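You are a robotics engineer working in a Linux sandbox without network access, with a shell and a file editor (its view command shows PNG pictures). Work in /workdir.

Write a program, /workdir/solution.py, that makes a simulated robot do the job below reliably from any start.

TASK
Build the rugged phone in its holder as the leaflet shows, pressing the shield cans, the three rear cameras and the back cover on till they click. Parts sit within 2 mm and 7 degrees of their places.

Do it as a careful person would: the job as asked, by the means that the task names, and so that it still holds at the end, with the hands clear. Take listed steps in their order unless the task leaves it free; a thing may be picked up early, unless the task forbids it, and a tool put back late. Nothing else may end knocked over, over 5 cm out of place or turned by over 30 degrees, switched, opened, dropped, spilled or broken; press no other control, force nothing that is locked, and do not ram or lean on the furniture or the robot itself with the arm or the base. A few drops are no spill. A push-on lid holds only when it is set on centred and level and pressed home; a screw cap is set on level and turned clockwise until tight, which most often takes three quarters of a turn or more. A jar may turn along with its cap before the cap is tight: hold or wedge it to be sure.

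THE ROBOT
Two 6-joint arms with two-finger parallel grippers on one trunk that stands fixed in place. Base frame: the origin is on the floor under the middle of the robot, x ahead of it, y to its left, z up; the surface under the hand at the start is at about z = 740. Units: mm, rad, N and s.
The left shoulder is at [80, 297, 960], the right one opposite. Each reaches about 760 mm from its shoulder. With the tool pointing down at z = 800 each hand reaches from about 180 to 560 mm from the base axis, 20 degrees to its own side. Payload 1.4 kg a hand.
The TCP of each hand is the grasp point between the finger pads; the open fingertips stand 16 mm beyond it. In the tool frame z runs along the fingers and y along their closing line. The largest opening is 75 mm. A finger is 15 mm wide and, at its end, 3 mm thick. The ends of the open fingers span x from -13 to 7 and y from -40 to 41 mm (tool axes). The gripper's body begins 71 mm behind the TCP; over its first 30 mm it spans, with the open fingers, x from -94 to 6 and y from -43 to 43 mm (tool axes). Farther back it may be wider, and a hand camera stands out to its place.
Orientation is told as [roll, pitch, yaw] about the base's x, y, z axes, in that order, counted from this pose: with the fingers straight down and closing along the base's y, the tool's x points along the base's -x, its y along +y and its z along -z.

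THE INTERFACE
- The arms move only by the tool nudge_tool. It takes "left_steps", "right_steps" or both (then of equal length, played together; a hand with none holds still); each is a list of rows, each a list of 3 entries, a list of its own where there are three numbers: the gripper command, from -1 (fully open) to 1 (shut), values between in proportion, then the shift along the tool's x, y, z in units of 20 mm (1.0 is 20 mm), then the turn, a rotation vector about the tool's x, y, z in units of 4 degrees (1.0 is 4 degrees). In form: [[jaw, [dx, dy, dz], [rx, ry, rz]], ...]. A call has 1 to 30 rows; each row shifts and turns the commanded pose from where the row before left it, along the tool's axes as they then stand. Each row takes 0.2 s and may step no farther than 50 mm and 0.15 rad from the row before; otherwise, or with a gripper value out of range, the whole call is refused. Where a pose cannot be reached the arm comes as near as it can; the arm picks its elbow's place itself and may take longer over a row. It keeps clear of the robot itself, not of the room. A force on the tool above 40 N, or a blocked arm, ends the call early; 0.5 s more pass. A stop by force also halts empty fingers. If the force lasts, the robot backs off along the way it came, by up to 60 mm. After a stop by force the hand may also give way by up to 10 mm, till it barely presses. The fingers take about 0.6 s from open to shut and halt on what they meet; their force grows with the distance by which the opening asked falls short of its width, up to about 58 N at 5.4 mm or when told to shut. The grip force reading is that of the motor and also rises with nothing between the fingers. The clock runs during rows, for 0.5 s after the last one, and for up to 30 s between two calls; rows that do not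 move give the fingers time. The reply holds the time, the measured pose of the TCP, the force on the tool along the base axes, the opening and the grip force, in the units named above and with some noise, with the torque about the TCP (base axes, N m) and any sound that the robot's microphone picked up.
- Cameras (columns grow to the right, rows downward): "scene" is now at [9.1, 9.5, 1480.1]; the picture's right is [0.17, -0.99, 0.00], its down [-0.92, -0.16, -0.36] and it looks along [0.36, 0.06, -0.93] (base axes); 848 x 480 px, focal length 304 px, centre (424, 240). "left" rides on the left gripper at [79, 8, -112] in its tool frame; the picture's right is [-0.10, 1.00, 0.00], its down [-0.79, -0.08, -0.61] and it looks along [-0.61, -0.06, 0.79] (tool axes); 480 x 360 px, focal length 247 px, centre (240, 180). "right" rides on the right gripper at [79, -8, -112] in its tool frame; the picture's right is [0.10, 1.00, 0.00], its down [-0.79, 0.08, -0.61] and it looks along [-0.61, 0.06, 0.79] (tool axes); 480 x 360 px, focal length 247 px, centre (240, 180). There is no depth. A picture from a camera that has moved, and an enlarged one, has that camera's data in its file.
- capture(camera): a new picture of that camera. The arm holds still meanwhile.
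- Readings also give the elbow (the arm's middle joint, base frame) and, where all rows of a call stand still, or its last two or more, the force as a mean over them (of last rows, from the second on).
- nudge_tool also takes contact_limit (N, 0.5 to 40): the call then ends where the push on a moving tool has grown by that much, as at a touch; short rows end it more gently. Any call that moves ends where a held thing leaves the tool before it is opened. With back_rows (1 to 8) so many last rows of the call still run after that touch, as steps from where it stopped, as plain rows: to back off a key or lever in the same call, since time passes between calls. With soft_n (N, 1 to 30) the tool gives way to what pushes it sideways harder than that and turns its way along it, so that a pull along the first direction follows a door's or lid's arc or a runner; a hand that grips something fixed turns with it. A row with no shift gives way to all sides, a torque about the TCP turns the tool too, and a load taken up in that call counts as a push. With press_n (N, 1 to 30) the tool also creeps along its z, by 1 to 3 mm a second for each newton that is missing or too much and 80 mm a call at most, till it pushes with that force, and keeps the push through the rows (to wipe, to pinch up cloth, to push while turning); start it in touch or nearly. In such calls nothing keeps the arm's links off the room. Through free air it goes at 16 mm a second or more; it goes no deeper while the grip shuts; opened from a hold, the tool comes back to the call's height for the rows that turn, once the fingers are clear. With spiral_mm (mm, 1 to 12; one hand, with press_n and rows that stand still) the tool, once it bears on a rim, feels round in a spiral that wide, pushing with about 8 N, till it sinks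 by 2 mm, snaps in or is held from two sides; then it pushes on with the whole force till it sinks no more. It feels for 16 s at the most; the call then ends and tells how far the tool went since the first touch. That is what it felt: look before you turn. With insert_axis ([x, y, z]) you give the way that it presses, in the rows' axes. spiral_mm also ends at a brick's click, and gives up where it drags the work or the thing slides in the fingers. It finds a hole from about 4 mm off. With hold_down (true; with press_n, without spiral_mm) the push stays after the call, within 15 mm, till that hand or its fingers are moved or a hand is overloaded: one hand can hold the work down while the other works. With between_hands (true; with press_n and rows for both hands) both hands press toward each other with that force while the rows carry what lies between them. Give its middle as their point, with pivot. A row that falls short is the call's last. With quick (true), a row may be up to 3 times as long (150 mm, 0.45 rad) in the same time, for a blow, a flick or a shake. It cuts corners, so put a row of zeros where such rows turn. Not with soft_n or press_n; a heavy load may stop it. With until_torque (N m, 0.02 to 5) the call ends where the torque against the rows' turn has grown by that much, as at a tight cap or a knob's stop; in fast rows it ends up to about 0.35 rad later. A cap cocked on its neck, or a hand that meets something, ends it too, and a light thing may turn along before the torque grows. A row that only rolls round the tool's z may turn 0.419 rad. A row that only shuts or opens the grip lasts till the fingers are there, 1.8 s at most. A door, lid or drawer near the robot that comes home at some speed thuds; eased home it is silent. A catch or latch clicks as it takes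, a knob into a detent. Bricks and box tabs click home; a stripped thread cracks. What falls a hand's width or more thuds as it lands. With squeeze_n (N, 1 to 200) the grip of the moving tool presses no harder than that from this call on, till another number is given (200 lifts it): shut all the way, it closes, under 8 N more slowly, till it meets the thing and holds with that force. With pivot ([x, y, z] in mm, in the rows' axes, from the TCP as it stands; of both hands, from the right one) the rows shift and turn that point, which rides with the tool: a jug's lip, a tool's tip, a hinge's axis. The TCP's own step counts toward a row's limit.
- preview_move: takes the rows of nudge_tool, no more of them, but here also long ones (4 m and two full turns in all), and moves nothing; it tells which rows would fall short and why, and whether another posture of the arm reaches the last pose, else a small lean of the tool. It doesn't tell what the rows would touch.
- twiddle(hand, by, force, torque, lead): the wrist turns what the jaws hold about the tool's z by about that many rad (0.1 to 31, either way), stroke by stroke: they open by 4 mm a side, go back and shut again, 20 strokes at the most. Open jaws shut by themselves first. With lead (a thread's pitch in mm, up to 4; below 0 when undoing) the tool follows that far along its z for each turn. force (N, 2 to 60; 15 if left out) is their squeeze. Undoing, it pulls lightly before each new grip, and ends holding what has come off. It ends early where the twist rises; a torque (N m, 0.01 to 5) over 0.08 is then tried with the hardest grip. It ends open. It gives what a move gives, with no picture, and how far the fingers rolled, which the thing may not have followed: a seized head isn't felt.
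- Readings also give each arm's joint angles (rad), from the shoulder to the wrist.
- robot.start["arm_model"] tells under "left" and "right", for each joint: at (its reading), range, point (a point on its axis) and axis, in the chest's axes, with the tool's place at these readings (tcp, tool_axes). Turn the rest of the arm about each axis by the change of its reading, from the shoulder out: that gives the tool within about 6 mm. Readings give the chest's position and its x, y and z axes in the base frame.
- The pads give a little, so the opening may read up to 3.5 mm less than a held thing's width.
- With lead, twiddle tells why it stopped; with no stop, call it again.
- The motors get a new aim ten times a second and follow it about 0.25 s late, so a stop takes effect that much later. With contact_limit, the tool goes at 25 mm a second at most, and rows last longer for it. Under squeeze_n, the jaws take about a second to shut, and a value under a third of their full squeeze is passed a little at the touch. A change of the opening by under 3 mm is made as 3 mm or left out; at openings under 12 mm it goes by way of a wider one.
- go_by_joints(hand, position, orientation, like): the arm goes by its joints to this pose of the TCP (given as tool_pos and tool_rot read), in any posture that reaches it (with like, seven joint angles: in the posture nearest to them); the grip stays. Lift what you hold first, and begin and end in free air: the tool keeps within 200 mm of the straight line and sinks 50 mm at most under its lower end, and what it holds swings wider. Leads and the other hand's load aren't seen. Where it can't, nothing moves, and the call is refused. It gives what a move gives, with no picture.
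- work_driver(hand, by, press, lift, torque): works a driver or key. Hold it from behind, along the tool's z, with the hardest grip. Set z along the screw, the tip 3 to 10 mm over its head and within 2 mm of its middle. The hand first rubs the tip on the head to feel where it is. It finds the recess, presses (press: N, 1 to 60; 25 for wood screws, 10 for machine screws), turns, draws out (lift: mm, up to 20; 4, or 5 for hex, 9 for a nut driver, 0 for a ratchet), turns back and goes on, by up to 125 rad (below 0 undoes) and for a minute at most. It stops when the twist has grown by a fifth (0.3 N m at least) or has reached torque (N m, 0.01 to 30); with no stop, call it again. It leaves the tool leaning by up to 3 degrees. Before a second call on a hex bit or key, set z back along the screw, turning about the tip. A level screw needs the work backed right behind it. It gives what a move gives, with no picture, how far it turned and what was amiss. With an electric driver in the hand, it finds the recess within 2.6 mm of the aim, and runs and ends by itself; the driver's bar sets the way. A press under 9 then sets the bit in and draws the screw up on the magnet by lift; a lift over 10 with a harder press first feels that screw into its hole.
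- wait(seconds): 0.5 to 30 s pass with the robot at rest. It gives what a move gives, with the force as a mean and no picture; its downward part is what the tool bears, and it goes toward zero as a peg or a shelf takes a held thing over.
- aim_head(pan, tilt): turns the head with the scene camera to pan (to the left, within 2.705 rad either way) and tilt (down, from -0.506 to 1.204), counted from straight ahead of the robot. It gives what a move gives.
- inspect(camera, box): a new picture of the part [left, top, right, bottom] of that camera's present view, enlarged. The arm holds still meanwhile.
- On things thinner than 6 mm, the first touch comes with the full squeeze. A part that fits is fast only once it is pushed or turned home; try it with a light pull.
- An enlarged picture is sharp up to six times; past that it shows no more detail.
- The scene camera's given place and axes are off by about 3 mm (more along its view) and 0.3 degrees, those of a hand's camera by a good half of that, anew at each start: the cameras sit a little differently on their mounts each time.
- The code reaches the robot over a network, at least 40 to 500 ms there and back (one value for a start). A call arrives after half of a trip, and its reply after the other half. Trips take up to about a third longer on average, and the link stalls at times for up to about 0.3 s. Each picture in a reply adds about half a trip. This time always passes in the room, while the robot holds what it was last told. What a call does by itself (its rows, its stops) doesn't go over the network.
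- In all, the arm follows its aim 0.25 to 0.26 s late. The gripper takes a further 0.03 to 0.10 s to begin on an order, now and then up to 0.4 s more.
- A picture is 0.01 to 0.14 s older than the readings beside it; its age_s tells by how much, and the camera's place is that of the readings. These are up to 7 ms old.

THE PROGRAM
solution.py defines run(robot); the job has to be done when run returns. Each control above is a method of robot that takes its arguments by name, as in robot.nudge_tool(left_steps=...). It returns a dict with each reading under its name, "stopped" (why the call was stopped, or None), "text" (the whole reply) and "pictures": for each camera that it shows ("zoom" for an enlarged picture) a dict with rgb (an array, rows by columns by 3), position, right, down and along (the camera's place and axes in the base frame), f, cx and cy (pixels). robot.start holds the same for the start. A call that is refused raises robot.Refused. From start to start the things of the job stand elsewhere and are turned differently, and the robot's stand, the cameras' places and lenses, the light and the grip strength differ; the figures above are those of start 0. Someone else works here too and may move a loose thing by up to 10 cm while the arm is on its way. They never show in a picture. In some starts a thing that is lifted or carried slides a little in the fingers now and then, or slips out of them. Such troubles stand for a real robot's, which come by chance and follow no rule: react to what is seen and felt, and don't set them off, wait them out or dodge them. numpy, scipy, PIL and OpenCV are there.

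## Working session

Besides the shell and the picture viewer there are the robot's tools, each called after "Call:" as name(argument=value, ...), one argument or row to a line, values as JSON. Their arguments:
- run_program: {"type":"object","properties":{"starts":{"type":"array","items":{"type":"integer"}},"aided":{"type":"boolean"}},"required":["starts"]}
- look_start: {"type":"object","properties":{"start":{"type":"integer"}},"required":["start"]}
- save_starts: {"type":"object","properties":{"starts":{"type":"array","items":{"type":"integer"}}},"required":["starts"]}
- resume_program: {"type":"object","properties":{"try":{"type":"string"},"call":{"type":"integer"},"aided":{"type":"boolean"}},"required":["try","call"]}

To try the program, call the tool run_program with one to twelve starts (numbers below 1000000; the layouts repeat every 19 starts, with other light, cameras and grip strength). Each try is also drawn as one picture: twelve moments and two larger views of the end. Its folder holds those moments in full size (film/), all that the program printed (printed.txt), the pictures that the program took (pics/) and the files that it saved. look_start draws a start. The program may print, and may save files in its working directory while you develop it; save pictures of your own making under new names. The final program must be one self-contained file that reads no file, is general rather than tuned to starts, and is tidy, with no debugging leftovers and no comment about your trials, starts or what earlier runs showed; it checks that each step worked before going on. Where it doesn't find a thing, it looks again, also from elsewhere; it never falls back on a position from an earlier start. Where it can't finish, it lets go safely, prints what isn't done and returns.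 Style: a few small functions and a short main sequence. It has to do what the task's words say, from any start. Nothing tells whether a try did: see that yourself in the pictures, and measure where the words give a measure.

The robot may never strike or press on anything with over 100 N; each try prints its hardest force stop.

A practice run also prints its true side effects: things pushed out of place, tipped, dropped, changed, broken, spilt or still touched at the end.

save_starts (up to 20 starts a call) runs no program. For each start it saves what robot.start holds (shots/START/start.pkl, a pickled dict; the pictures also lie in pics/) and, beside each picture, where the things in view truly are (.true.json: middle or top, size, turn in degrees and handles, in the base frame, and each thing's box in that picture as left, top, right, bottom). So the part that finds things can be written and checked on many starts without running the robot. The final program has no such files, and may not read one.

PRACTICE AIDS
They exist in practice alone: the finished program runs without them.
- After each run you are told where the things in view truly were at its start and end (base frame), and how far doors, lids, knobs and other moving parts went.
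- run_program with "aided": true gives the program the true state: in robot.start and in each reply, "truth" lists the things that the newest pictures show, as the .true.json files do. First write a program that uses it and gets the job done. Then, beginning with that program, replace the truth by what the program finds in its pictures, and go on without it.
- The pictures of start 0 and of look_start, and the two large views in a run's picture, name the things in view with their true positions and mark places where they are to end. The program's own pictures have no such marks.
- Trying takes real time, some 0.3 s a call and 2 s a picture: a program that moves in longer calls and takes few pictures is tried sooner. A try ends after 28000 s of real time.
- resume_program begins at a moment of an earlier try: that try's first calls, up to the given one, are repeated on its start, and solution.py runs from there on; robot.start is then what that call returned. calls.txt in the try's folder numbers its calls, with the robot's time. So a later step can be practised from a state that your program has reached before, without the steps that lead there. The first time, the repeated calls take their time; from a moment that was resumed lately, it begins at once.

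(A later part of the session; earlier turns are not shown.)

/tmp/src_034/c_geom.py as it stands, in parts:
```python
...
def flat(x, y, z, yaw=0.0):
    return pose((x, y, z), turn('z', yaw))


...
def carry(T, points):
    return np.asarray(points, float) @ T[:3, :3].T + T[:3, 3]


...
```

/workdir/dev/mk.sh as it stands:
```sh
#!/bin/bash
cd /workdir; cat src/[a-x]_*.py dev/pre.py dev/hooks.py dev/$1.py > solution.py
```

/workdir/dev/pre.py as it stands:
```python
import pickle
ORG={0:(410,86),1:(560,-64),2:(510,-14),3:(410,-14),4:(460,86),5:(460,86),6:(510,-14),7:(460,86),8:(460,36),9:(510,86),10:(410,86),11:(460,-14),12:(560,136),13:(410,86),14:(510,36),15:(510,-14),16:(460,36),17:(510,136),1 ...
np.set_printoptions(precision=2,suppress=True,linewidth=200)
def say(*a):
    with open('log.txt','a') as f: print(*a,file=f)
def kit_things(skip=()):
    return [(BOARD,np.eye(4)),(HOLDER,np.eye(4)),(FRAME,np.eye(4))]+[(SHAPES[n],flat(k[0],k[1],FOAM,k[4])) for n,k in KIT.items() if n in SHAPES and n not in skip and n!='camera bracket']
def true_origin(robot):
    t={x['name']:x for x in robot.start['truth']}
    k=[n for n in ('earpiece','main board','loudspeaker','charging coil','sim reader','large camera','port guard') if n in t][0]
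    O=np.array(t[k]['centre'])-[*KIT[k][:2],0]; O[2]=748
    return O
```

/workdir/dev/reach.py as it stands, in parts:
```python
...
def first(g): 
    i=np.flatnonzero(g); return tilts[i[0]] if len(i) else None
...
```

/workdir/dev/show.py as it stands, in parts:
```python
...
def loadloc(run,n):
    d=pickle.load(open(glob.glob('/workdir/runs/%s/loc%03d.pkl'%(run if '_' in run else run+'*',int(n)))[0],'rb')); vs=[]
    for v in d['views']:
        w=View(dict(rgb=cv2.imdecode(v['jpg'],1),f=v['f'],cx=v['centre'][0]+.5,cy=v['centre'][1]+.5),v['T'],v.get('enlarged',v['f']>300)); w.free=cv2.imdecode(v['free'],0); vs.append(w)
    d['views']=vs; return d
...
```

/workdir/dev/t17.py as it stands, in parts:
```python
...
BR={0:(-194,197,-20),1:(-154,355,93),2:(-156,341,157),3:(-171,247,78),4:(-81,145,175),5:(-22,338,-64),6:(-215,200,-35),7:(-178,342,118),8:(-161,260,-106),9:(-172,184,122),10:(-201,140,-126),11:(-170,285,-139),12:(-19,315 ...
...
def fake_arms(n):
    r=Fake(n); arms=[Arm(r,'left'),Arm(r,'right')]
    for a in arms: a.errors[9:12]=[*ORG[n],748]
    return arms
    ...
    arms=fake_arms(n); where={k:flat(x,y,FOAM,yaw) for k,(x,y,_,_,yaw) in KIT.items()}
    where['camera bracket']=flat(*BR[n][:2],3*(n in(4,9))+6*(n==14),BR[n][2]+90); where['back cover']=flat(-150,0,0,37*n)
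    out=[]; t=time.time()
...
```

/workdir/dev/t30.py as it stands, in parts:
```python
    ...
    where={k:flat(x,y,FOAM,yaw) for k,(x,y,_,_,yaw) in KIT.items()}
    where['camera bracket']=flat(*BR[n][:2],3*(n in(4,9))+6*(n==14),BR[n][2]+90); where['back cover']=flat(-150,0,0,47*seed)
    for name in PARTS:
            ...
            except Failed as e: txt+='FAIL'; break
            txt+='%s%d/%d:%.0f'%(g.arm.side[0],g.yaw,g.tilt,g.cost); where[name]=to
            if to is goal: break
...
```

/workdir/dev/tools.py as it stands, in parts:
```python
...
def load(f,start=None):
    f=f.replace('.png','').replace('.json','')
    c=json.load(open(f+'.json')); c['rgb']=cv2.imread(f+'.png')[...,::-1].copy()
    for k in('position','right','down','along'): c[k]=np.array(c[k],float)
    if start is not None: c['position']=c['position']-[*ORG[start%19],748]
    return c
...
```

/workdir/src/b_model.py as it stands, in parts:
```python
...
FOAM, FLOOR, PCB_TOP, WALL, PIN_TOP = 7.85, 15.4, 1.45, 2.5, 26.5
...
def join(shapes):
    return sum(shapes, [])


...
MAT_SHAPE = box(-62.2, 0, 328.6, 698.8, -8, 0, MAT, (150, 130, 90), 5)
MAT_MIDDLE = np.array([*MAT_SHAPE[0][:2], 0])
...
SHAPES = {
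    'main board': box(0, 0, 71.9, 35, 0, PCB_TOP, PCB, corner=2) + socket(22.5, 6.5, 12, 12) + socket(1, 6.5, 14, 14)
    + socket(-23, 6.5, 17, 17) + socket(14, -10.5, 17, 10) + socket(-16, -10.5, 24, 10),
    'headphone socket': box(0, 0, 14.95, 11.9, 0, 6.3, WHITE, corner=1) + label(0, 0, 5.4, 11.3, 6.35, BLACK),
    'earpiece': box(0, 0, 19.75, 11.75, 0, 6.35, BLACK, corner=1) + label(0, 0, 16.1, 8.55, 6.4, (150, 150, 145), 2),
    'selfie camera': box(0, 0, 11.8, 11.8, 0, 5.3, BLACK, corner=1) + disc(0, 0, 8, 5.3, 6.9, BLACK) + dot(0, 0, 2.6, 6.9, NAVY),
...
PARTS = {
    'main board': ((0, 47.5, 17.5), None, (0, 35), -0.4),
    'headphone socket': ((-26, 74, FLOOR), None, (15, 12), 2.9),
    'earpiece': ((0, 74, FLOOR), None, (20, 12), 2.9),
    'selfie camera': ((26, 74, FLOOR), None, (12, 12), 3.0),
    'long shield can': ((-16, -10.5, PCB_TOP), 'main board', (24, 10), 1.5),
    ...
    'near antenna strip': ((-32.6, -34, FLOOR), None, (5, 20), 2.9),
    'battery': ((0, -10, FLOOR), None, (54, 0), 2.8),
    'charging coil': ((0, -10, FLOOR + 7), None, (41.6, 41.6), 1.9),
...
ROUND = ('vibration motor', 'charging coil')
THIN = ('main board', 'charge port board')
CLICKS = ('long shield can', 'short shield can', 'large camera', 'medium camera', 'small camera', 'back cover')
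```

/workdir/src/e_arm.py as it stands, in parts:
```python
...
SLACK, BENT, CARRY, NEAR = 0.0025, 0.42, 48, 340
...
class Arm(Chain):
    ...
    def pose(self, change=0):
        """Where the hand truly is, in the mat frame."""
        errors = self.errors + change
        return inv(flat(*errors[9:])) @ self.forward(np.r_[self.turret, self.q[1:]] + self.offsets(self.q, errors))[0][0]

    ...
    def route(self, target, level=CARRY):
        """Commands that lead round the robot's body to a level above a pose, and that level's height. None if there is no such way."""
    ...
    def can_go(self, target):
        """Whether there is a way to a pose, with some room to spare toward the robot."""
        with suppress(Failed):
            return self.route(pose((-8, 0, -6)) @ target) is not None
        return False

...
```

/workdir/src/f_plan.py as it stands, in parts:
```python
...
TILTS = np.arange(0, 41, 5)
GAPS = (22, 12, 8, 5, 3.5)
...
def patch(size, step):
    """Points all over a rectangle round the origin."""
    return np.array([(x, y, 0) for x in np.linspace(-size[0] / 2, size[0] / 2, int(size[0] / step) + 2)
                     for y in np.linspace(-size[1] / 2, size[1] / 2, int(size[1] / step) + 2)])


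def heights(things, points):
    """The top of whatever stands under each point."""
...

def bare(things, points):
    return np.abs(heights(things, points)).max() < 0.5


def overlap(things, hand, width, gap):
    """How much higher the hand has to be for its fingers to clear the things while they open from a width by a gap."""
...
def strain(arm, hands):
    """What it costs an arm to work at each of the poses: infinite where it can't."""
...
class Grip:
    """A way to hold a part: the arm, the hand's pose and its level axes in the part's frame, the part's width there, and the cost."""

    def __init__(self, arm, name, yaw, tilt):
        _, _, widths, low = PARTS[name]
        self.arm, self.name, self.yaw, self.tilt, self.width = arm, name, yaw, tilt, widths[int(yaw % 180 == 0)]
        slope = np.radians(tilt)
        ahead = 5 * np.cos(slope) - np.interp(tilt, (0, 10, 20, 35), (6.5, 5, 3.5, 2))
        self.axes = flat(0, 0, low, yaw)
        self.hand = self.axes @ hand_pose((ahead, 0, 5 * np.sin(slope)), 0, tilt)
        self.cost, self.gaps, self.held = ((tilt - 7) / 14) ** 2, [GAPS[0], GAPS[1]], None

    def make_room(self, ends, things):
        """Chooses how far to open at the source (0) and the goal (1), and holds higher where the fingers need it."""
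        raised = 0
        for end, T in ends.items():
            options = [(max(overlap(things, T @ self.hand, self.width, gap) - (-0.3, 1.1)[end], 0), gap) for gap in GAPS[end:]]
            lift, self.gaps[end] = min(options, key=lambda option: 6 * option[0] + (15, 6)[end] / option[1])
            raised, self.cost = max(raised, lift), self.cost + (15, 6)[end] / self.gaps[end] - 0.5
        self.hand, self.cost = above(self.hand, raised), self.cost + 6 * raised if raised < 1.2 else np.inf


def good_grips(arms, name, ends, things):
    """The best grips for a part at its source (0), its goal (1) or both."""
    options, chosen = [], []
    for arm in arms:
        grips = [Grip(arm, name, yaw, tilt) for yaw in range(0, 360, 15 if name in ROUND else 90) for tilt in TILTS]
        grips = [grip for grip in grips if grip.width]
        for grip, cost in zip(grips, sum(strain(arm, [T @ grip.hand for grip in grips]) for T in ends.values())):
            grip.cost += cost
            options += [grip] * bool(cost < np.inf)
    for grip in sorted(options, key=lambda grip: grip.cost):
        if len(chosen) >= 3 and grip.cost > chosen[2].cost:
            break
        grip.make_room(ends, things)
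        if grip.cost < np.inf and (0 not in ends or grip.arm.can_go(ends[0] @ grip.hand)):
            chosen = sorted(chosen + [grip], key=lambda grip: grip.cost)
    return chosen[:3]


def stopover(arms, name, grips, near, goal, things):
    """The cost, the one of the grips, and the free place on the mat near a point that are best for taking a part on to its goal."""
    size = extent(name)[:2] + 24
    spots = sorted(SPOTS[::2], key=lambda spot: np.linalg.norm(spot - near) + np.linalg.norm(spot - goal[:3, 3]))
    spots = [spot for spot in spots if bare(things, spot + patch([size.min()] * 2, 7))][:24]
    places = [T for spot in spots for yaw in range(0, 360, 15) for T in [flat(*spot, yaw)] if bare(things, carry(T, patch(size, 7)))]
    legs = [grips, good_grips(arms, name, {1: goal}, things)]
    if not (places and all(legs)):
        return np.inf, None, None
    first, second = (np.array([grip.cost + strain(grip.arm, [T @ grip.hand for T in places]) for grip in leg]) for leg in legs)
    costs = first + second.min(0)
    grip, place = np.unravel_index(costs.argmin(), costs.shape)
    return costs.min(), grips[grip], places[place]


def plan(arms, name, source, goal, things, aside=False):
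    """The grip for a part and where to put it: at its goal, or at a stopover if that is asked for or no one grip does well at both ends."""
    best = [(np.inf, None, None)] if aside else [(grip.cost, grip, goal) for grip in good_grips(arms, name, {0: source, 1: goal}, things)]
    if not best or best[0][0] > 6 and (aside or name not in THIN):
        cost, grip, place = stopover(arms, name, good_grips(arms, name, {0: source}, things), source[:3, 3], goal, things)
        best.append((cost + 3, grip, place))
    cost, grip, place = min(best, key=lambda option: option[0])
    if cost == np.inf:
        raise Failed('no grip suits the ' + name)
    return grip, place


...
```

```bash
cd /workdir && python3 - <<'E'
def sub(f,a,b):
    s=open(f).read(); assert s.count(a)==1,(f,a,s.count(a)); open(f,'w').write(s.replace(a,b))
f='/workdir/src/f_plan.py'
sub(f,"def __init__(self, arm, name, yaw, tilt):","def __init__(self, arm, name, yaw, tilt, shift):")
sub(f,"self.axes = flat(0, 0, low, yaw)","self.axes = flat(0, 0, low, yaw) @ pose((-shift, 0, 0))")
sub(f,"((tilt - 7) / 14) ** 2, [GAPS[0]","((tilt - 7) / 14) ** 2 + (shift / 20) ** 2, [GAPS[0]")
sub(f,"grips = [Grip(arm, name, yaw, tilt) for yaw in range(0, 360, 15 if name in ROUND else 90) for tilt in TILTS]",
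"grips = [Grip(arm, name, yaw, tilt, shift) for yaw in range(0, 360, 15 if name in ROUND else 90) for tilt in TILTS\n                 for shift in ((0, 13, 26) if name in LONG else (0,))]")
sub(f,"best[0][0] > 6 and","best[0][0] > 4 and")
sub('/workdir/src/b_model.py',"THIN = (","LONG = ('battery', 'back cover')\nTHIN = (")
sub('/workdir/dev/t30.py',"'%s%d/%d:%.0f'%(g.arm.side[0],g.yaw,g.tilt,g.cost)","'%s%d/%d%s:%.0f'%(g.arm.side[0],g.yaw,g.tilt,'s%d'%np.hypot(*g.axes[:2,3]) if g.axes[:2,3].any() else '',g.cost)")
sub('/workdir/dev/t30.py',"0.025,6","0.03,6")
E
(timeout 550 python3 dev/t30.py 1,2,9,17 "battery,back cover" > /tmp/p1.txt 2>&1 &) ; timeout 550 python3 dev/t30.py 12,0,3 "battery,back cover" > /tmp/p12.txt 2>&1; sleep 20; cat /tmp/p1.txt /tmp/p12.txt
```

```text
1 battery            r90/30:3 r90/30:4 r90/30:4 r90/30:3 r90/30:3 r90/30:4 r90/30:4 r90/30:3
1 back cover         r90/30s13:4 l270/10:0>r90/35:4 l270/10:0>r90/35:4 l270/5:0>r90/30s13:4 FAIL r90/35:4 r90/35:4 r90/30s13:4
2 battery            r90/20:1 r90/20:1 r90/20:1 r90/15:1 r90/15:1 r90/20:1 r90/20:1 r90/20:1
2 back cover         r90/20:1 l270/25:2 l270/25:2 l270/25:3 FAIL r90/20:1 r90/20:1 r90/20:1
9 battery            r90/35:6 r90/40:6 r90/35:6 r90/35:5 r90/35:5 r90/40:6 r90/35:6 r90/35:5
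9 back cover         l270/5:0 l270/10:0 l270/10:0 l270/10:0 l90/0:2 l90/0:2 l90/5:1 l270/10:0
12 battery            FAIL FAIL r90/40s13:8>l90/0:3 FAIL FAIL FAIL r90/40s13:8>l90/0:2 FAIL
12 back cover         l270/20s13:1 l270/20s13:1 l270/20s13:2 l270/20s13:1 l90/0:3 l90/0:2 l90/0:1 l270/20:2
0 battery            r90/10:0 l270/15:1 l270/15:1 r90/10:0 r90/10:0 l270/15:1 l270/15:1 r90/10:0
0 back cover         l270/5:0 l270/0:2 l270/0:3 l270/0:1 l90/5:0>l270/0:2 r90/15:4 r90/15:4 l270/10:0
3 battery            r90/5:0 r90/5:0 r90/5:0 r90/5:0 r90/5:0 r90/5:0 r90/5:0 r90/5:0
3 back cover         l270/5:0 l270/5:2 l270/5:3 l270/0:2 FAIL r90/5:2 l270/10:3 l270/10:0
```

```bash
cd /workdir && python3 - <<'E'
def sub(f,a,b):
    s=open(f).read(); assert s.count(a)==1,(f,a,s.count(a)); open(f,'w').write(s.replace(a,b))
def between(f,a,b,new):
    s=open(f).read(); i=s.index(a); j=s.index(b,i) if b else len(s); open(f,'w').write(s[:i]+new+s[j:])
f='/workdir/src/f_plan.py'
between(f,"            options = [(max(overlap(things","            lift, self.gaps","""            near = [*things, (SHAPES[self.name], T)]
            options = [(max(overlap(near, T @ self.hand, self.width, gap) - (-0.3, 1.1)[end], 0), gap)
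                       for gap in np.minimum(GAPS[end:], 75 - self.width)]
""")
between(f,"def good_grips(","def stopover(",'''def best_grip(arm, name, yaw, ends, things):
    """The best grip of an arm on a part from one side, for its source (0), its goal (1) or both."""
    grips = [Grip(arm, name, yaw, tilt, shift) for tilt in TILTS for shift in ((0, 18) if name in LONG else (0,))]
    for grip, cost in zip(grips, sum(strain(arm, [T @ grip.hand for grip in grips]) for T in ends.values())):
        grip.cost += cost
    best, least = None, np.inf
    for grip in sorted(grips, key=lambda grip: grip.cost):
        if grip.cost < least:
            grip.make_room(ends, things)
        if grip.cost < least and (0 not in ends or arm.can_go(ends[0] @ grip.hand)):
            best, least = grip, grip.cost
    return best


def good_grips(arms, name, ends, things):
    """The best grips on a part from its different sides, the best of all first."""
    yaws = [yaw for yaw in range(0, 360, 30 if name in ROUND else 90) if PARTS[name][2][yaw % 180 == 0]]
    return sorted(filter(None, (best_grip(arm, name, yaw, ends, things) for arm in arms for yaw in yaws)), key=lambda grip: grip.cost)[:6]


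''')
sub('/workdir/src/b_model.py',"'battery': ((0, -10, FLOOR), None, (54, 0), 2.8)","'battery': ((0, -10, FLOOR), None, (54, 70), 2.8)")
f='/workdir/src/e_arm.py'
sub(f,"            return self.route(pose((-8, 0, -6)) @ target) is not None","            return (flat(*self.errors[9:]) @ target)[0, 3] > NEAR or self.route(pose((-8, 0, -6)) @ target) is not None")
E
(timeout 550 python3 dev/t30.py 1,2,9,17 "battery,back cover" > /tmp/p1.txt 2>&1 &) ; timeout 550 python3 dev/t30.py 12,0,3 "battery,back cover" > /tmp/p12.txt 2>&1; sleep 25; cat /tmp/p1.txt /tmp/p12.txt
```

```text
1 battery            r90/30:3 r90/30:4 r90/30:4 r90/30:3 r90/30:3 r90/30:4 r90/30:4 r90/30:3
1 back cover         r90/30s18:4 l270/10:0>r90/35:4 l270/10:0>r90/35:4 l270/5:0>r90/30s18:4 r90/5:1>r90/30s18:4 r90/35:4 r90/35:4 r90/30s18:4
2 battery            r90/20:1 r90/20:1 r90/20:1 r90/15:1 r90/15:1 r90/20:1 r90/20:1 r90/20:1
2 back cover         r90/20:1 l270/25:2 l270/25:2 l270/25:3 FAIL r90/20:1 r90/20:1 r90/20:1
9 battery            r90/35:6 r90/40:6 r90/10:0>l90/0:2 r90/35:5 r90/35:5 r90/40:6 r90/10:0>l90/0:2 r90/35:5
9 back cover         l270/5:0 l270/10:0 l270/10:0 l270/10:0 l90/0:2 l90/0:2 l90/5:1 l270/10:0
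17 battery            l270/35:4 l270/35:4 l270/35:4 l270/35:4 l270/35:4 l270/35:4 l270/30:3 l270/35:4
17 back cover         l270/5:0 l270/5:0 l270/5:0 l270/5:0 l90/5:1 l90/5:1 l90/5:1 l270/5:0
12 battery            l0/35s18:7>l270/20:2 l0/35s18:7>l270/25:2 r0/25s18:5>l270/20:2 l0/35s18:7>l270/25:2 l0/35s18:7>l270/25:2 l0/35s18:7>l270/20:2 r0/25s18:5>l270/20:2 l0/35s18:7>l270/20:2
12 back cover         l270/20:2 l270/25:2 l270/20:2 l270/25:2 l90/0:3 l90/0:2 l90/0:1 l270/20:2
0 battery            r90/10:0 l270/15:1 l270/15:1 r90/10:0 r90/10:0 l270/15:1 l270/15:1 r90/10:0
0 back cover         l270/5:0 l270/0:2 l270/0:3 l270/0:1 FAIL r90/15:4 r90/15:4 l270/10:0
3 battery            r90/5:0 r90/5:0 r90/5:0 r90/5:0 r90/5:0 r90/5:0 r90/5:0 r90/5:0
3 back cover         l270/5:0 l270/5:2 l270/5:3 l270/0:2 FAIL r90/5:2 l270/10:3 l270/10:0
```

```bash
cd /workdir && (timeout 560 python3 dev/t17.py 0 1 2 3 4 5 6 7 8 9 > /tmp/p1.txt 2>&1 &) ; timeout 560 python3 dev/t17.py 10 11 12 13 14 15 16 17 18 > /tmp/p12.txt 2>&1; sleep 30; cat /tmp/p1.txt /tmp/p12.txt | python3 -c "
import sys,re
for l in sys.stdin:
    p=l.strip().split(' | '); print(l[:6], ' | '.join(x for x in p if 'VIA' in x or 'FAIL' in x or any(float(c)>3.5 for c in re.findall(r' c([\d.]+)',x))))"
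```

```text
0 10 m camera br:l0/0 c3.8 g22,12
1 17 m 1 17 main boar:l0/30 c4.0 g22,12 | headphone:l0/20 c1.0 g22,12 VIA(0,200,0) l270/30 c2.9 g22,12 | earpiece:l270/40 c7.1 g22,8 | selfie ca:l0/35 c5.4 g22,3.5 | long shie:l0/30 c3.8 g22,12 | short shi:l180/5 c0.2 g22,12 VIA(-60,140,59) r0/30 c2.9 g22,12 | small cam:l0/35 c4.9 g22,5 | camera br:l180/5 c0.2 g22,12 VIA(-160,240,59) r0/30 c2.9 g22,12 | far anten:r0/30 c9.3 g22,3.5 | back cove:l270/10 c0.2 g22,12 VIA(-140,20,0) r90/30 c4.2 g22,12
2 9 ma camera br:l180/5 c0.2 g22,12 VIA(-140,300,89) l0/15 c0.5 g22,12 | far anten:r90/35 c4.9 g22,12
3 10 m camera br:l180/0 c3.8 g22,12 VIA(-140,260,75) l0/5 c0.2 g22,12
4 11 m camera br:FAIL | far anten:r0/5 c0.2 g22,12 VIA(-40,-120,75) l270/5 c0.2 g22,12
5 11 m far anten:r0/5 c0.2 g22,12 VIA(-40,-120,75) l270/5 c0.2 g22,12 | back cove:l90/5 c0.2 g22,12 VIA(-140,20,165) l270/0 c1.1 g22,12
6 7 ma far anten:r90/35 c4.9 g22,12
7 11 m camera br:l180/0 c1.3 g22,12 VIA(-140,260,89) l0/5 c0.2 g22,12 | far anten:r0/5 c0.2 g22,12 VIA(-40,-120,75) l270/5 c0.2 g22,12 | back cove:r90/25 c3.8 g22,12
8 8 ma 
9 10 m camera br:FAIL | far anten:r0/5 c0.2 g22,12 VIA(-40,-120,75) l270/15 c0.7 g22,12 | battery:r90/35 c5.6 g21,12
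10 10  camera br:l0/0 c4.7 g22,12
11 8 m 
12 21  headphone:l0/25 c1.8 g22,12 VIA(0,200,0) l270/5 c0.2 g22,12 | camera br:l180/10 c0.2 g22,12 VIA(-160,240,105) l0/10 c0.5 g22,12 | loudspeak:r0/25 c1.8 g22,12 VIA(-60,-140,0) l270/20 c1.6 g12,12 | vibration:r0/20 c1.0 g22,12 VIA(-60,-140,0) l0/20 c1.0 g22,12 | sim reade:r0/10 c0.2 g22,12 VIA(-60,-180,0) l0/25 c1.8 g22,12 | charge po:l270/35 c4.2 g22,12 | port guar:r0/5 c0.2 g22,12 VIA(-140,-220,0) l0/20 c2.0 g12,12 | far anten:r0/10 c0.2 g22,12 VIA(-60,-180,-45) l0/20 c4.8 g22,3.5 | near ante:r0/5 c0.2 g22,12 VIA(-120,-120,0) l270/10 c0.2 g22,12 | battery:r0/25 c5.0 g5,12 VIA(-140,-100,89) l270/20 c2.3 g12,12
13 9 m 
14 9 m camera br:l180/5 c0.2 g22,12 VIA(-140,260,89) l0/10 c0.2 g22,12 | far anten:r0/5 c0.2 g22,12 VIA(-40,-120,75) l270/25 c2.1 g22,12
15 10  camera br:l180/5 c0.2 g22,12 VIA(-140,260,75) l0/15 c0.5 g22,12 | far anten:r90/35 c4.9 g22,12 | back cove:FAIL
16 8 m 
17 15  camera br:l180/10 c0.2 g22,12 VIA(-160,240,105) l0/5 c0.2 g22,12 | sim reade:r0/5 c0.2 g22,12 VIA(-40,-160,0) l0/15 c0.5 g22,12 | far anten:r0/5 c0.2 g22,12 VIA(-60,-140,0) l270/5 c0.2 g22,12 | near ante:r0/5 c0.2 g22,12 VIA(-60,-140,0) l270/5 c0.2 g22,12 | battery:l270/35 c4.2 g21,12
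18 9 m far anten:r0/5 c0.2 g22,12 VIA(-40,-120,75) l270/15 c0.7 g22,12 | battery:r90/35 c5.6 g21,12
```

```bash
cd /workdir && for r in 028_start4 028_start1 028_start16 027_start14; do echo $r; grep -h "examined camera bracket" -A1 runs/$r/log.txt | cut -c1-200; done; python3 - <<'E'
exec(open('/workdir/dev/t17.py').read().split("if __name__")[0])
a=fake_arms(0)[0]; print(a.range)
for n in range(19):
    for f in glob.glob('/workdir/shots/%d/pics/*scene*.true.json'%n)+glob.glob('/workdir/shots/%d/pics/*left*.true.json'%n)+glob.glob('/workdir/shots/%d/pics/*right*.true.json'%n):
        d=json.load(open(f)); d=d if isinstance(d,list) else d.get('things',d)
        t=[t for t in d if t['name'] in('camera bracket','back cover')]
        for x in t:
            if x['name']=='back cover' or x.get('tilt',0)>2: print(n,{k:v for k,v in x.items() if k in('name','centre','turn','yaw','tilt','turn_deg')})
        if len(t)==2: break
E
```

```text
028_start4
[7][8][9][10]   examined camera bracket [np.float64(0.74), np.float64(0.07), np.float64(0.48), np.float64(0.08)] [-81.6  145.1    2.18] -94.6 lean 6.6
FOUND camera bracket [379.44 227.   752.  ] -94.6 80.7
028_start1
[7][8][9][10]   examined camera bracket [np.float64(0.23), np.float64(0.03), np.float64(0.09), np.float64(0.05)] [-151.62  346.59   -1.88] 178.7 lean 31.7
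first look right 0.84 [ -0.     0.01  -0.01  -0.     0.03   0.06  -0.     0.    -0.   564.29 -71.95 747.46  -0.06]
--
[11][12][13][14]   examined camera bracket [np.float64(0.27), np.float64(0.04), np.float64(0.18), np.float64(0.0)] [-182.51    3.2    17.09] 94.0 lean 2.4
  search camera bracket (-150, 90, 0) 0.151 [-139.3   160.56    7.85] -180
[15][16][17][18]   examined camera bracket [np.float64(0.21), np.float64(0.01), np.float64(0.2), np.float64(0.15)] [-134.34  161.43    0.34] 2.6 lean 8.4
  search camera bracket (-150, 270, 0) 0.225 [-151.24  358.91   -8.  ] -174
[19][20][21][22]   examined camera bracket [np.float64(0.6), np.float64(0.05), np.float64(0.38), np.float64(0.01)] [-154.03  353.65   -1.49] -177.4 lean 23.6
FOUND camera bracket [414.06 287.84 745.93] -177.4 167.5
028_start16
[9][10][11][12]   examined camera bracket [np.float64(0.27), np.float64(0.02), np.float64(0.31), np.float64(0.03)] [-170.16  333.83    0.67] 136.6 lean 7.1
  search camera bracket (-150, -270, 0) 0.136 [-280.83 -203.24   -8.  ] -90
--
[13][14][15][16]   examined camera bracket [np.float64(0.46), np.float64(0.03), np.float64(0.37), np.float64(0.02)] [-175.98  339.05    0.4 ] 136.9 lean 6.5
  search camera bracket (0, -270, 0) 0.165 [  13.35 -166.91   14.85] -90
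[17][18][19][20]   examined camera bracket [np.float64(0.23), np.float64(0.1), np.float64(0.2), np.float64(0.08)] [  21.84 -172.97   15.43] -91.6 lean 6.8
  search camera bracket (0, -90, 0) 0.179 [  12.1  -162.65   14.85] -90
[21][22][23][24]   examined camera bracket [np.float64(0.27), np.float64(0.1), np.float64(0.12), np.float64(0.08)] [  25.28 -175.64   10.49] -88.5 lean 6.3
  search camera bracket (0, 90, 0) 0.174 [150.08 103.7   -8.  ] 96
[25][26][27][28]   examined camera bracket [np.float64(0.2), np.float64(0.06), np.float64(0.15), np.float64(0.09)] [135.87 100.52  -7.86] -85.7 lean 21.1
  search camera bracket (0, 270, 0) 0.13 [ -5.85 170.16   9.35] -180
027_start14
[2]   examined camera bracket 0.6 [-45.84 176.95   5.88] 163.1 lean 9.3
[3]   examined back cover 0.93 [-151.95   57.07   -0.47] -69.7 lean 0.8
[[-2.56 -1.52  0.42 -1.52  0.05 -2.04]
 [ 3.    2.04  3.03  1.52  3.09  2.04]]
1 {'name': 'camera bracket', 'centre': [406.0, 291.0, 749.0], 'yaw': 93.0, 'tilt': 24}
1 {'name': 'camera bracket', 'centre': [406.0, 291.0, 749.0], 'yaw': 93.0, 'tilt': 24}
1 {'name': 'camera bracket', 'centre': [406.0, 291.0, 749.0], 'yaw': 93.0, 'tilt': 24}
4 {'name': 'camera bracket', 'centre': [379.0, 231.0, 753.0], 'yaw': 175.0, 'tilt': 7}
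4 {'name': 'camera bracket', 'centre': [379.0, 231.0, 753.0], 'yaw': 175.0, 'tilt': 7}
4 {'name': 'camera bracket', 'centre': [379.0, 231.0, 753.0], 'yaw': 175.0, 'tilt': 7}
9 {'name': 'camera bracket', 'centre': [338.0, 270.0, 753.0], 'yaw': 122.0, 'tilt': 8}
9 {'name': 'camera bracket', 'centre': [338.0, 270.0, 753.0], 'yaw': 122.0, 'tilt': 8}
9 {'name': 'camera bracket', 'centre': [338.0, 270.0, 753.0], 'yaw': 122.0, 'tilt': 8}
14 {'name': 'camera bracket', 'centre': [464.0, 213.0, 756.0], 'yaw': 73.0, 'tilt': 9}
14 {'name': 'camera bracket', 'centre': [464.0, 213.0, 756.0], 'yaw': 73.0, 'tilt': 9}
14 {'name': 'camera bracket', 'centre': [464.0, 213.0, 756.0], 'yaw': 73.0, 'tilt': 9}
16 {'name': 'camera bracket', 'centre': [284.0, 375.0, 751.0], 'yaw': 47.0, 'tilt': 6}
16 {'name': 'camera bracket', 'centre': [284.0, 375.0, 751.0], 'yaw': 47.0, 'tilt': 6}
16 {'name': 'camera bracket', 'centre': [284.0, 375.0, 751.0], 'yaw': 47.0, 'tilt': 6}
```

```bash
cd /workdir && python3 - <<'E'
def sub(f,a,b):
    s=open(f).read(); assert s.count(a)==1,(f,a,s.count(a)); open(f,'w').write(s.replace(a,b))
f='/workdir/src/f_plan.py'
sub(f,'''def bare(things, points):
    return np.abs(heights(things, points)).max() < 0.5
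''','''def bare(things, points, overhang=0):
    """Whether only the mat lies under the points, or the table up to so many mm beside the mat."""
    return (np.abs(points - MAT_MIDDLE)[:, :2] < np.add(MAT_SHAPE[0][2:4], overhang)).all() and heights(things, points).max() < 0.5
''')
sub(f,"if bare(things, spot + patch([size.min()] * 2, 7))][:24]","if bare(things, spot + patch([size.min()] * 2, 7))][:24]")
sub(f,"if bare(things, carry(T, patch(size, 7)))]","if bare(things, carry(T, patch(size, 7)), size.max() / 4)]")
import pickle,glob
BRT={}
for n,r,k in ((4,'028_start4',7),(1,'028_start1',19),(16,'028_start16',13),(14,'027_start14',2)):
    d=pickle.load(open('runs/%s/loc%03d.pkl'%(r,k),'rb')); BRT[n]=d['T']; print(n,d['name'],d['share'],d['T'].round(2))
pickle.dump(BRT,open('dev/brt.pkl','wb'))
for f in ('dev/t17.py','dev/t30.py'):
    sub(f,"flat(*BR[n][:2],3*(n in(4,9))+6*(n==14),BR[n][2]+90)","pickle.load(open('/workdir/dev/brt.pkl','rb')).get(n,flat(*BR[n][:2],0,BR[n][2]+90))")
sub('dev/t30.py',"flat(-150,0,0,47*seed)","flat(-150,0,0,[0,120,150,170,188,205,225,250][seed])")
E
(timeout 550 python3 dev/t30.py 1,4,14,16 "camera bracket,back cover" > /tmp/p1.txt 2>&1 &) ; timeout 550 python3 dev/t30.py 0,2,3,15,12 "back cover" > /tmp/p12.txt 2>&1; sleep 25; cat /tmp/p1.txt /tmp/p12.txt
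```

```text
4 ['camera bracket'] 0.7409050576752441 [[-8.000e-02  9.900e-01  1.100e-01 -8.160e+01]
 [-1.000e+00 -8.000e-02 -1.000e-02  1.451e+02]
 [-0.000e+00 -1.100e-01  9.900e-01  2.180e+00]
 [ 0.000e+00  0.000e+00  0.000e+00  1.000e+00]]
1 ['camera bracket'] 0.6013384321223709 [[-1.0000e+00  5.0000e-02 -0.0000e+00 -1.5403e+02]
 [-5.0000e-02 -9.1000e-01  4.0000e-01  3.5365e+02]
 [ 2.0000e-02  4.0000e-01  9.2000e-01 -1.4900e+00]
 [ 0.0000e+00  0.0000e+00  0.0000e+00  1.0000e+00]]
16 ['camera bracket'] 0.4625788999098287 [[-7.3000e-01 -6.8000e-01 -1.1000e-01 -1.7598e+02]
 [ 6.8000e-01 -7.3000e-01  2.0000e-02  3.3905e+02]
 [-1.0000e-01 -6.0000e-02  9.9000e-01  4.0000e-01]
 [ 0.0000e+00  0.0000e+00  0.0000e+00  1.0000e+00]]
14 ['camera bracket'] 0.6 [[-9.5000e-01 -3.0000e-01 -1.3000e-01 -4.5840e+01]
 [ 2.9000e-01 -9.5000e-01  1.0000e-01  1.7695e+02]
 [-1.5000e-01  5.0000e-02  9.9000e-01  5.8800e+00]
 [ 0.0000e+00  0.0000e+00  0.0000e+00  1.0000e+00]]
1 camera bracket     l180/5:9>r0/30:3 l180/5:9>r0/30:3 l180/5:9>r0/30:3 l180/5:9>r0/25:3 l180/5:9>r0/25:2 l180/5:9>r0/30:3 l180/5:9>l0/30:3 l180/5:9>r0/25:3
1 back cover         r90/30s18:4 l270/10:0>r90/35:4 l90/10:0>r90/35:4 l90/10:0>r90/30s18:4 l90/10:0>r90/30s18:4 r90/30:7 r90/35:4 r90/30s18:4
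4 camera bracket     l180/20:6>l0/5:0 l180/20:6>l0/5:0 l180/20:6>l0/5:0 l180/20:6>l0/5:0 l180/20:6>l0/5:0 l180/20:6>l0/5:0 l180/20:6>l0/5:0 l180/10:6>l0/5:0
4 back cover         l270/5:0 l270/5:0 l270/5:0 l90/5:0>l270/5:0 l90/5:0>l270/5:0 l90/5:0>l270/5:0 l90/0:2 r90/25:4
0 back cover         l270/5:0 l270/0:2 l270/0:1 l90/5:0>l270/5:0 l90/5:0>l270/5:0 l90/5:1>l270/0:0 r90/15:4 r90/15:4
2 back cover         r90/20:1 l270/25:2 l270/25:3 l90/5:0>r90/20:1 l90/5:0>r90/20:1 l90/5:0>r90/20:1 r90/20:1 r90/20:1
3 back cover         l270/5:0 l270/0:2 l270/0:2 l90/5:0>l270/5:0 l90/5:0>l270/5:0 l90/5:1>l270/5:0 r90/5:2 r90/5:3
15 back cover         r90/20:1 l270/25:2 l270/25:3 l90/5:0>r90/20:1 l90/5:0>r90/20:1 l90/5:0>r90/20:1 r90/20:1 r90/20:1
12 back cover         l270/20:2 l270/25:2 l270/20:2 l90/0:3 l90/0:3 l90/0:2 l90/0:1 l90/0:2
```

```bash
cd /workdir && cat /tmp/p1.txt | tail -4; dev/mk.sh none; python3 -m pyflakes solution.py 2>/dev/null | head; python3 -c "import ast;ast.parse(open('/workdir/solution.py').read())"
```

```text
1 camera bracket     l180/5:9>r0/30:3 l180/5:9>r0/30:3 l180/5:9>r0/30:3 l180/5:9>r0/25:3 l180/5:9>r0/25:2 l180/5:9>r0/30:3 l180/5:9>l0/30:3 l180/5:9>r0/25:3
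1 back cover         r90/30s18:4 l270/10:0>r90/35:4 l90/10:0>r90/35:4 l90/10:0>r90/30s18:4 l90/10:0>r90/30s18:4 r90/30:7 r90/35:4 r90/30s18:4
4 camera bracket     l180/20:6>l0/5:0 l180/20:6>l0/5:0 l180/20:6>l0/5:0 l180/20:6>l0/5:0 l180/20:6>l0/5:0 l180/20:6>l0/5:0 l180/20:6>l0/5:0 l180/10:6>l0/5:0
4 back cover         l270/5:0 l270/5:0 l270/5:0 l90/5:0>l270/5:0 l90/5:0>l270/5:0 l90/5:0>l270/5:0 l90/0:2 r90/25:4
```

```bash
cd /workdir && sleep 45; ps aux | grep t30 | head -3; cat /tmp/p1.txt | tail -4
```

```text
agent     6936  0.0  0.0   4320  2676 ?        S    00:01   0:00 grep t30
14 camera bracket     l180/5:0>l0/10:0 l180/5:0>l0/10:0 l180/5:0>l0/10:0 l180/5:0>l0/10:0 l180/5:0>l0/10:0 l180/5:0>l0/10:0 l180/5:0>l0/10:0 l180/5:0>l0/10:0
14 back cover         l270/15:1 l270/15:1 l270/15:1 l90/5:0>l270/15:1 l90/5:0>l270/20:1 l90/5:0>l270/15:1 r90/30:3 r90/30:3
16 camera bracket     l0/5:2 l0/5:2 l0/5:1 l0/5:2 l0/5:2 l0/5:2 l0/10:1 l0/5:2
16 back cover         l270/5:0 l270/5:0 l270/5:0 l90/5:0>l270/5:0 l90/5:0>l270/5:0 l90/5:0>l270/5:0 r90/15:1 r90/15:2
```

Call:
run_program(
  starts=[20,31,38,22],
  aided=true,
)

```text
start 20: the program ran to its end; ended at 1929 s after 1091 calls; force stops 0; side effects: none; picture: runs/039_start20/film.png
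truly, at the start (base frame, mm): earpiece middle [603.0, 161.0, 759.0], turned 0.0 degrees; selfie camera middle [603.0, 211.0, 759.0], turned -90.0 degrees; headphone socket middle [603.0, 258.0, 759.0], turned -90.0 degrees; loudspeaker middle [603.0, -319.0, 759.0], turned -90.0 degrees; vibration motor middle [603.0, -379.0, 759.0], turned -90.0 degrees; sim reader middle [538.0, -319.0, 759.0], turned 0.0 degrees; antenna strip middle [548.0, -379.0, 759.0], turned -90.0 degrees; antenna strip middle [503.0, -379.0, 759.0], turned -90.0 degrees; main board middle [563.0, 96.0, 758.0], turned -90.0 degrees; camera bracket middle [406.0, 291.0, 749.0], turned 93.0 degrees; charge port board middle [433.0, -319.0, 758.0], turned -90.0 degrees; port guard middle [433.0, -379.0, 759.0], turned -90.0 degrees; flat battery middle [573.0, -232.0, 760.0], turned -90.0 degrees; charging coil middle [438.0, -234.0, 758.0], turned -90.0 degrees; long shield can middle [533.0, 161.0, 758.0], turned -90.0 degrees; short shield can middle [533.0, 211.0, 758.0], turned 0.0 degrees
truly, at the end (base frame, mm): earpiece middle [563.0, 27.0, 766.0], turned -101.0 degrees; selfie camera middle [588.0, 11.0, 767.0], turned -93.0 degrees; headphone socket middle [536.0, 11.0, 767.0], turned -90.0 degrees; loudspeaker middle [541.0, -120.0, 767.0], turned -91.0 degrees; vibration motor middle [567.0, -120.0, 767.0], turned -90.0 degrees; sim reader middle [588.0, -120.0, 766.0], turned -90.0 degrees; antenna strip middle [550.0, -378.0, 759.0], turned -90.0 degrees; antenna strip middle [505.0, -378.0, 759.0], turned -90.0 degrees; main board middle [562.0, -16.0, 768.0], turned -90.0 degrees; camera bracket middle [562.0, -16.0, 771.0], turned -90.0 degrees; port guard middle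 [562.0, -138.0, 770.0], turned -90.0 degrees; flat battery middle [575.0, -232.0, 760.0], turned -90.0 degrees; charging coil middle [440.0, -233.0, 758.0], turned -90.0 degrees; long shield can middle [546.0, -27.0, 770.0], turned -90.0 degrees; large camera middle [539.0, -10.0, 772.0], turned -90.0 degrees; medium camera middle [563.0, -10.0, 772.0], turned -90.0 degrees
Stopped because the far antenna strip does not go in. Not fitted: far antenna strip, near antenna strip, battery, charging coil, back cover.

start 31: the program ran to its end; ended at 2366 s after 1165 calls; force stops 0; side effects: none; picture: runs/039_start31/film.png
truly, at the start (base frame, mm): earpiece middle [603.0, 361.0, 759.0], turned 0.0 degrees; selfie camera middle [603.0, 411.0, 759.0], turned -90.0 degrees; headphone socket middle [603.0, 458.0, 759.0], turned -90.0 degrees; loudspeaker middle [603.0, -119.0, 759.0], turned -90.0 degrees; vibration motor middle [603.0, -179.0, 759.0], turned -90.0 degrees; sim reader middle [538.0, -119.0, 759.0], turned 0.0 degrees; antenna strip middle [548.0, -179.0, 759.0], turned -90.0 degrees; antenna strip middle [503.0, -179.0, 759.0], turned -90.0 degrees; main board middle [563.0, 296.0, 758.0], turned -90.0 degrees; camera bracket middle [541.0, 451.0, 751.0], turned 120.0 degrees; charge port board middle [433.0, -119.0, 758.0], turned -90.0 degrees; port guard middle [433.0, -179.0, 759.0], turned -90.0 degrees; flat battery middle [573.0, -32.0, 760.0], turned -90.0 degrees; charging coil middle [438.0, -34.0, 758.0], turned -90.0 degrees; long shield can middle [533.0, 361.0, 758.0], turned -90.0 degrees; short shield can middle [533.0, 411.0, 758.0], turned 0.0 degrees
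truly, at the end (base frame, mm): earpiece middle [560.0, 210.0, 767.0], turned -90.0 degrees; selfie camera middle [587.0, 210.0, 767.0], turned -90.0 degrees; headphone socket middle [534.0, 210.0, 767.0], turned -91.0 degrees; loudspeaker middle [540.0, 80.0, 767.0], turned -90.0 degrees; vibration motor middle [565.0, 79.0, 767.0], turned -90.0 degrees; sim reader middle [586.0, 79.0, 766.0], turned -90.0 degrees; antenna strip middle [500.0, -84.0, 751.0], turned -90.0 degrees; antenna strip middle [503.0, -179.0, 759.0], turned -90.0 degrees; main board middle [561.0, 184.0, 768.0], turned -90.0 degrees; camera bracket middle [561.0, 183.0, 771.0], turned -90.0 degrees; charge port board middle [561.0, 62.0, 768.0], turned -90.0 degrees; port guard middle [560.0, 62.0, 770.0], turned -90.0 degrees; flat battery middle [573.0, -32.0, 760.0], turned -90.0 degrees; charging coil middle [438.0, -34.0, 758.0], turned -89.0 degrees; large camera middle [538.0, 190.0, 772.0], turned -90.0 degrees; medium camera middle [562.0, 190.0, 772.0], turned -91.0 degrees
Stopped because the far antenna strip does not go in. Not fitted: far antenna strip, near antenna strip, battery, charging coil, back cover.

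start 38: the program ran to its end; ended at 871 s after 1162 calls; force stops 0; side effects: none; picture: runs/039_start38/film.png
truly, at the start (base frame, mm): earpiece middle [453.0, 311.0, 759.0], turned 0.0 degrees; selfie camera middle [453.0, 361.0, 759.0], turned -90.0 degrees; headphone socket middle [453.0, 408.0, 759.0], turned -90.0 degrees; loudspeaker middle [453.0, -169.0, 759.0], turned -90.0 degrees; vibration motor middle [453.0, -229.0, 759.0], turned -90.0 degrees; sim reader middle [388.0, -169.0, 759.0], turned 0.0 degrees; antenna strip middle [398.0, -229.0, 759.0], turned -90.0 degrees; antenna strip middle [353.0, -229.0, 759.0], turned -90.0 degrees; main board middle [413.0, 246.0, 758.0], turned -90.0 degrees; camera bracket middle [216.0, 283.0, 751.0], turned -20.0 degrees; charge port board middle [283.0, -169.0, 758.0], turned -90.0 degrees; port guard middle [283.0, -229.0, 759.0], turned -90.0 degrees; flat battery middle [423.0, -82.0, 760.0], turned -90.0 degrees; charging coil middle [288.0, -84.0, 758.0], turned -90.0 degrees; long shield can middle [383.0, 311.0, 758.0], turned -90.0 degrees; short shield can middle [383.0, 361.0, 758.0], turned 0.0 degrees
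truly, at the end (base frame, mm): earpiece middle [410.0, 159.0, 767.0], turned -90.0 degrees; headphone socket middle [385.0, 160.0, 767.0], turned -90.0 degrees; loudspeaker middle [453.0, -169.0, 759.0], turned -90.0 degrees; vibration motor middle [453.0, -229.0, 759.0], turned -90.0 degrees; sim reader middle [388.0, -169.0, 759.0], turned 0.0 degrees; antenna strip middle [398.0, -229.0, 759.0], turned -90.0 degrees; antenna strip middle [353.0, -229.0, 759.0], turned -90.0 degrees; main board middle [410.0, 133.0, 768.0], turned -90.0 degrees; camera bracket middle [216.0, 283.0, 751.0], turned -20.0 degrees; charge port board middle [283.0, -169.0, 758.0], turned -90.0 degrees; port guard middle [283.0, -229.0, 759.0], turned -90.0 degrees; flat battery middle [423.0, -82.0, 760.0], turned -90.0 degrees; charging coil middle [288.0, -84.0, 758.0], turned -90.0 degrees; long shield can middle [394.0, 122.0, 770.0], turned -90.0 degrees; large camera middle [387.0, 139.0, 772.0], turned -90.0 degrees; medium camera middle [411.0, 139.0, 772.0], turned -90.0 degrees
Stopped because the camera bracket does not go in. Not fitted: camera bracket, loudspeaker, vibration motor, sim reader, charge port board, port guard, far antenna strip, near antenna strip, battery, charging coil, back cover.

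start 22: the program ran to its end; ended at 1040 s after 719 calls; force stops 0; side effects: none; picture: runs/039_start22/film.png
truly, at the start (base frame, mm): earpiece middle [453.0, 211.0, 759.0], turned 0.0 degrees; selfie camera middle [453.0, 261.0, 759.0], turned -90.0 degrees; headphone socket middle [453.0, 308.0, 759.0], turned -90.0 degrees; loudspeaker middle [453.0, -269.0, 759.0], turned -90.0 degrees; vibration motor middle [453.0, -329.0, 759.0], turned -90.0 degrees; sim reader middle [388.0, -269.0, 759.0], turned 0.0 degrees; antenna strip middle [398.0, -329.0, 759.0], turned -90.0 degrees; antenna strip middle [353.0, -329.0, 759.0], turned -90.0 degrees; main board middle [413.0, 146.0, 758.0], turned -90.0 degrees; camera bracket middle [239.0, 233.0, 751.0], turned 78.0 degrees; charge port board middle [283.0, -269.0, 758.0], turned -90.0 degrees; port guard middle [283.0, -329.0, 759.0], turned -90.0 degrees; flat battery middle [423.0, -182.0, 760.0], turned -90.0 degrees; charging coil middle [288.0, -184.0, 758.0], turned -90.0 degrees; long shield can middle [383.0, 211.0, 758.0], turned -90.0 degrees; short shield can middle [383.0, 261.0, 758.0], turned 0.0 degrees
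truly, at the end (base frame, mm): headphone socket middle [384.0, 60.0, 767.0], turned -90.0 degrees; loudspeaker middle [453.0, -269.0, 759.0], turned -90.0 degrees; vibration motor middle [453.0, -329.0, 759.0], turned -90.0 degrees; sim reader middle [388.0, -269.0, 759.0], turned 0.0 degrees; antenna strip middle [398.0, -329.0, 759.0], turned -90.0 degrees; antenna strip middle [353.0, -329.0, 759.0], turned -90.0 degrees; main board middle [411.0, 34.0, 768.0], turned -90.0 degrees; camera bracket middle [225.0, 299.0, 751.0], turned 86.0 degrees; charge port board middle [283.0, -269.0, 758.0], turned -90.0 degrees; port guard middle [283.0, -329.0, 759.0], turned -90.0 degrees; flat battery middle [423.0, -182.0, 760.0], turned -90.0 degrees; charging coil middle [288.0, -184.0, 758.0], turned -90.0 degrees; long shield can middle [395.0, 23.0, 770.0], turned -90.0 degrees; short shield can middle [425.0, 23.0, 770.0], turned -91.0 degrees; large camera middle [388.0, 40.0, 772.0], turned -90.0 degrees; medium camera middle [412.0, 40.0, 772.0], turned -91.0 degrees
Stopped because the camera bracket does not go in. Not fitted: camera bracket, loudspeaker, vibration motor, sim reader, charge port board, port guard, far antenna strip, near antenna strip, battery, charging coil, back cover.
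```

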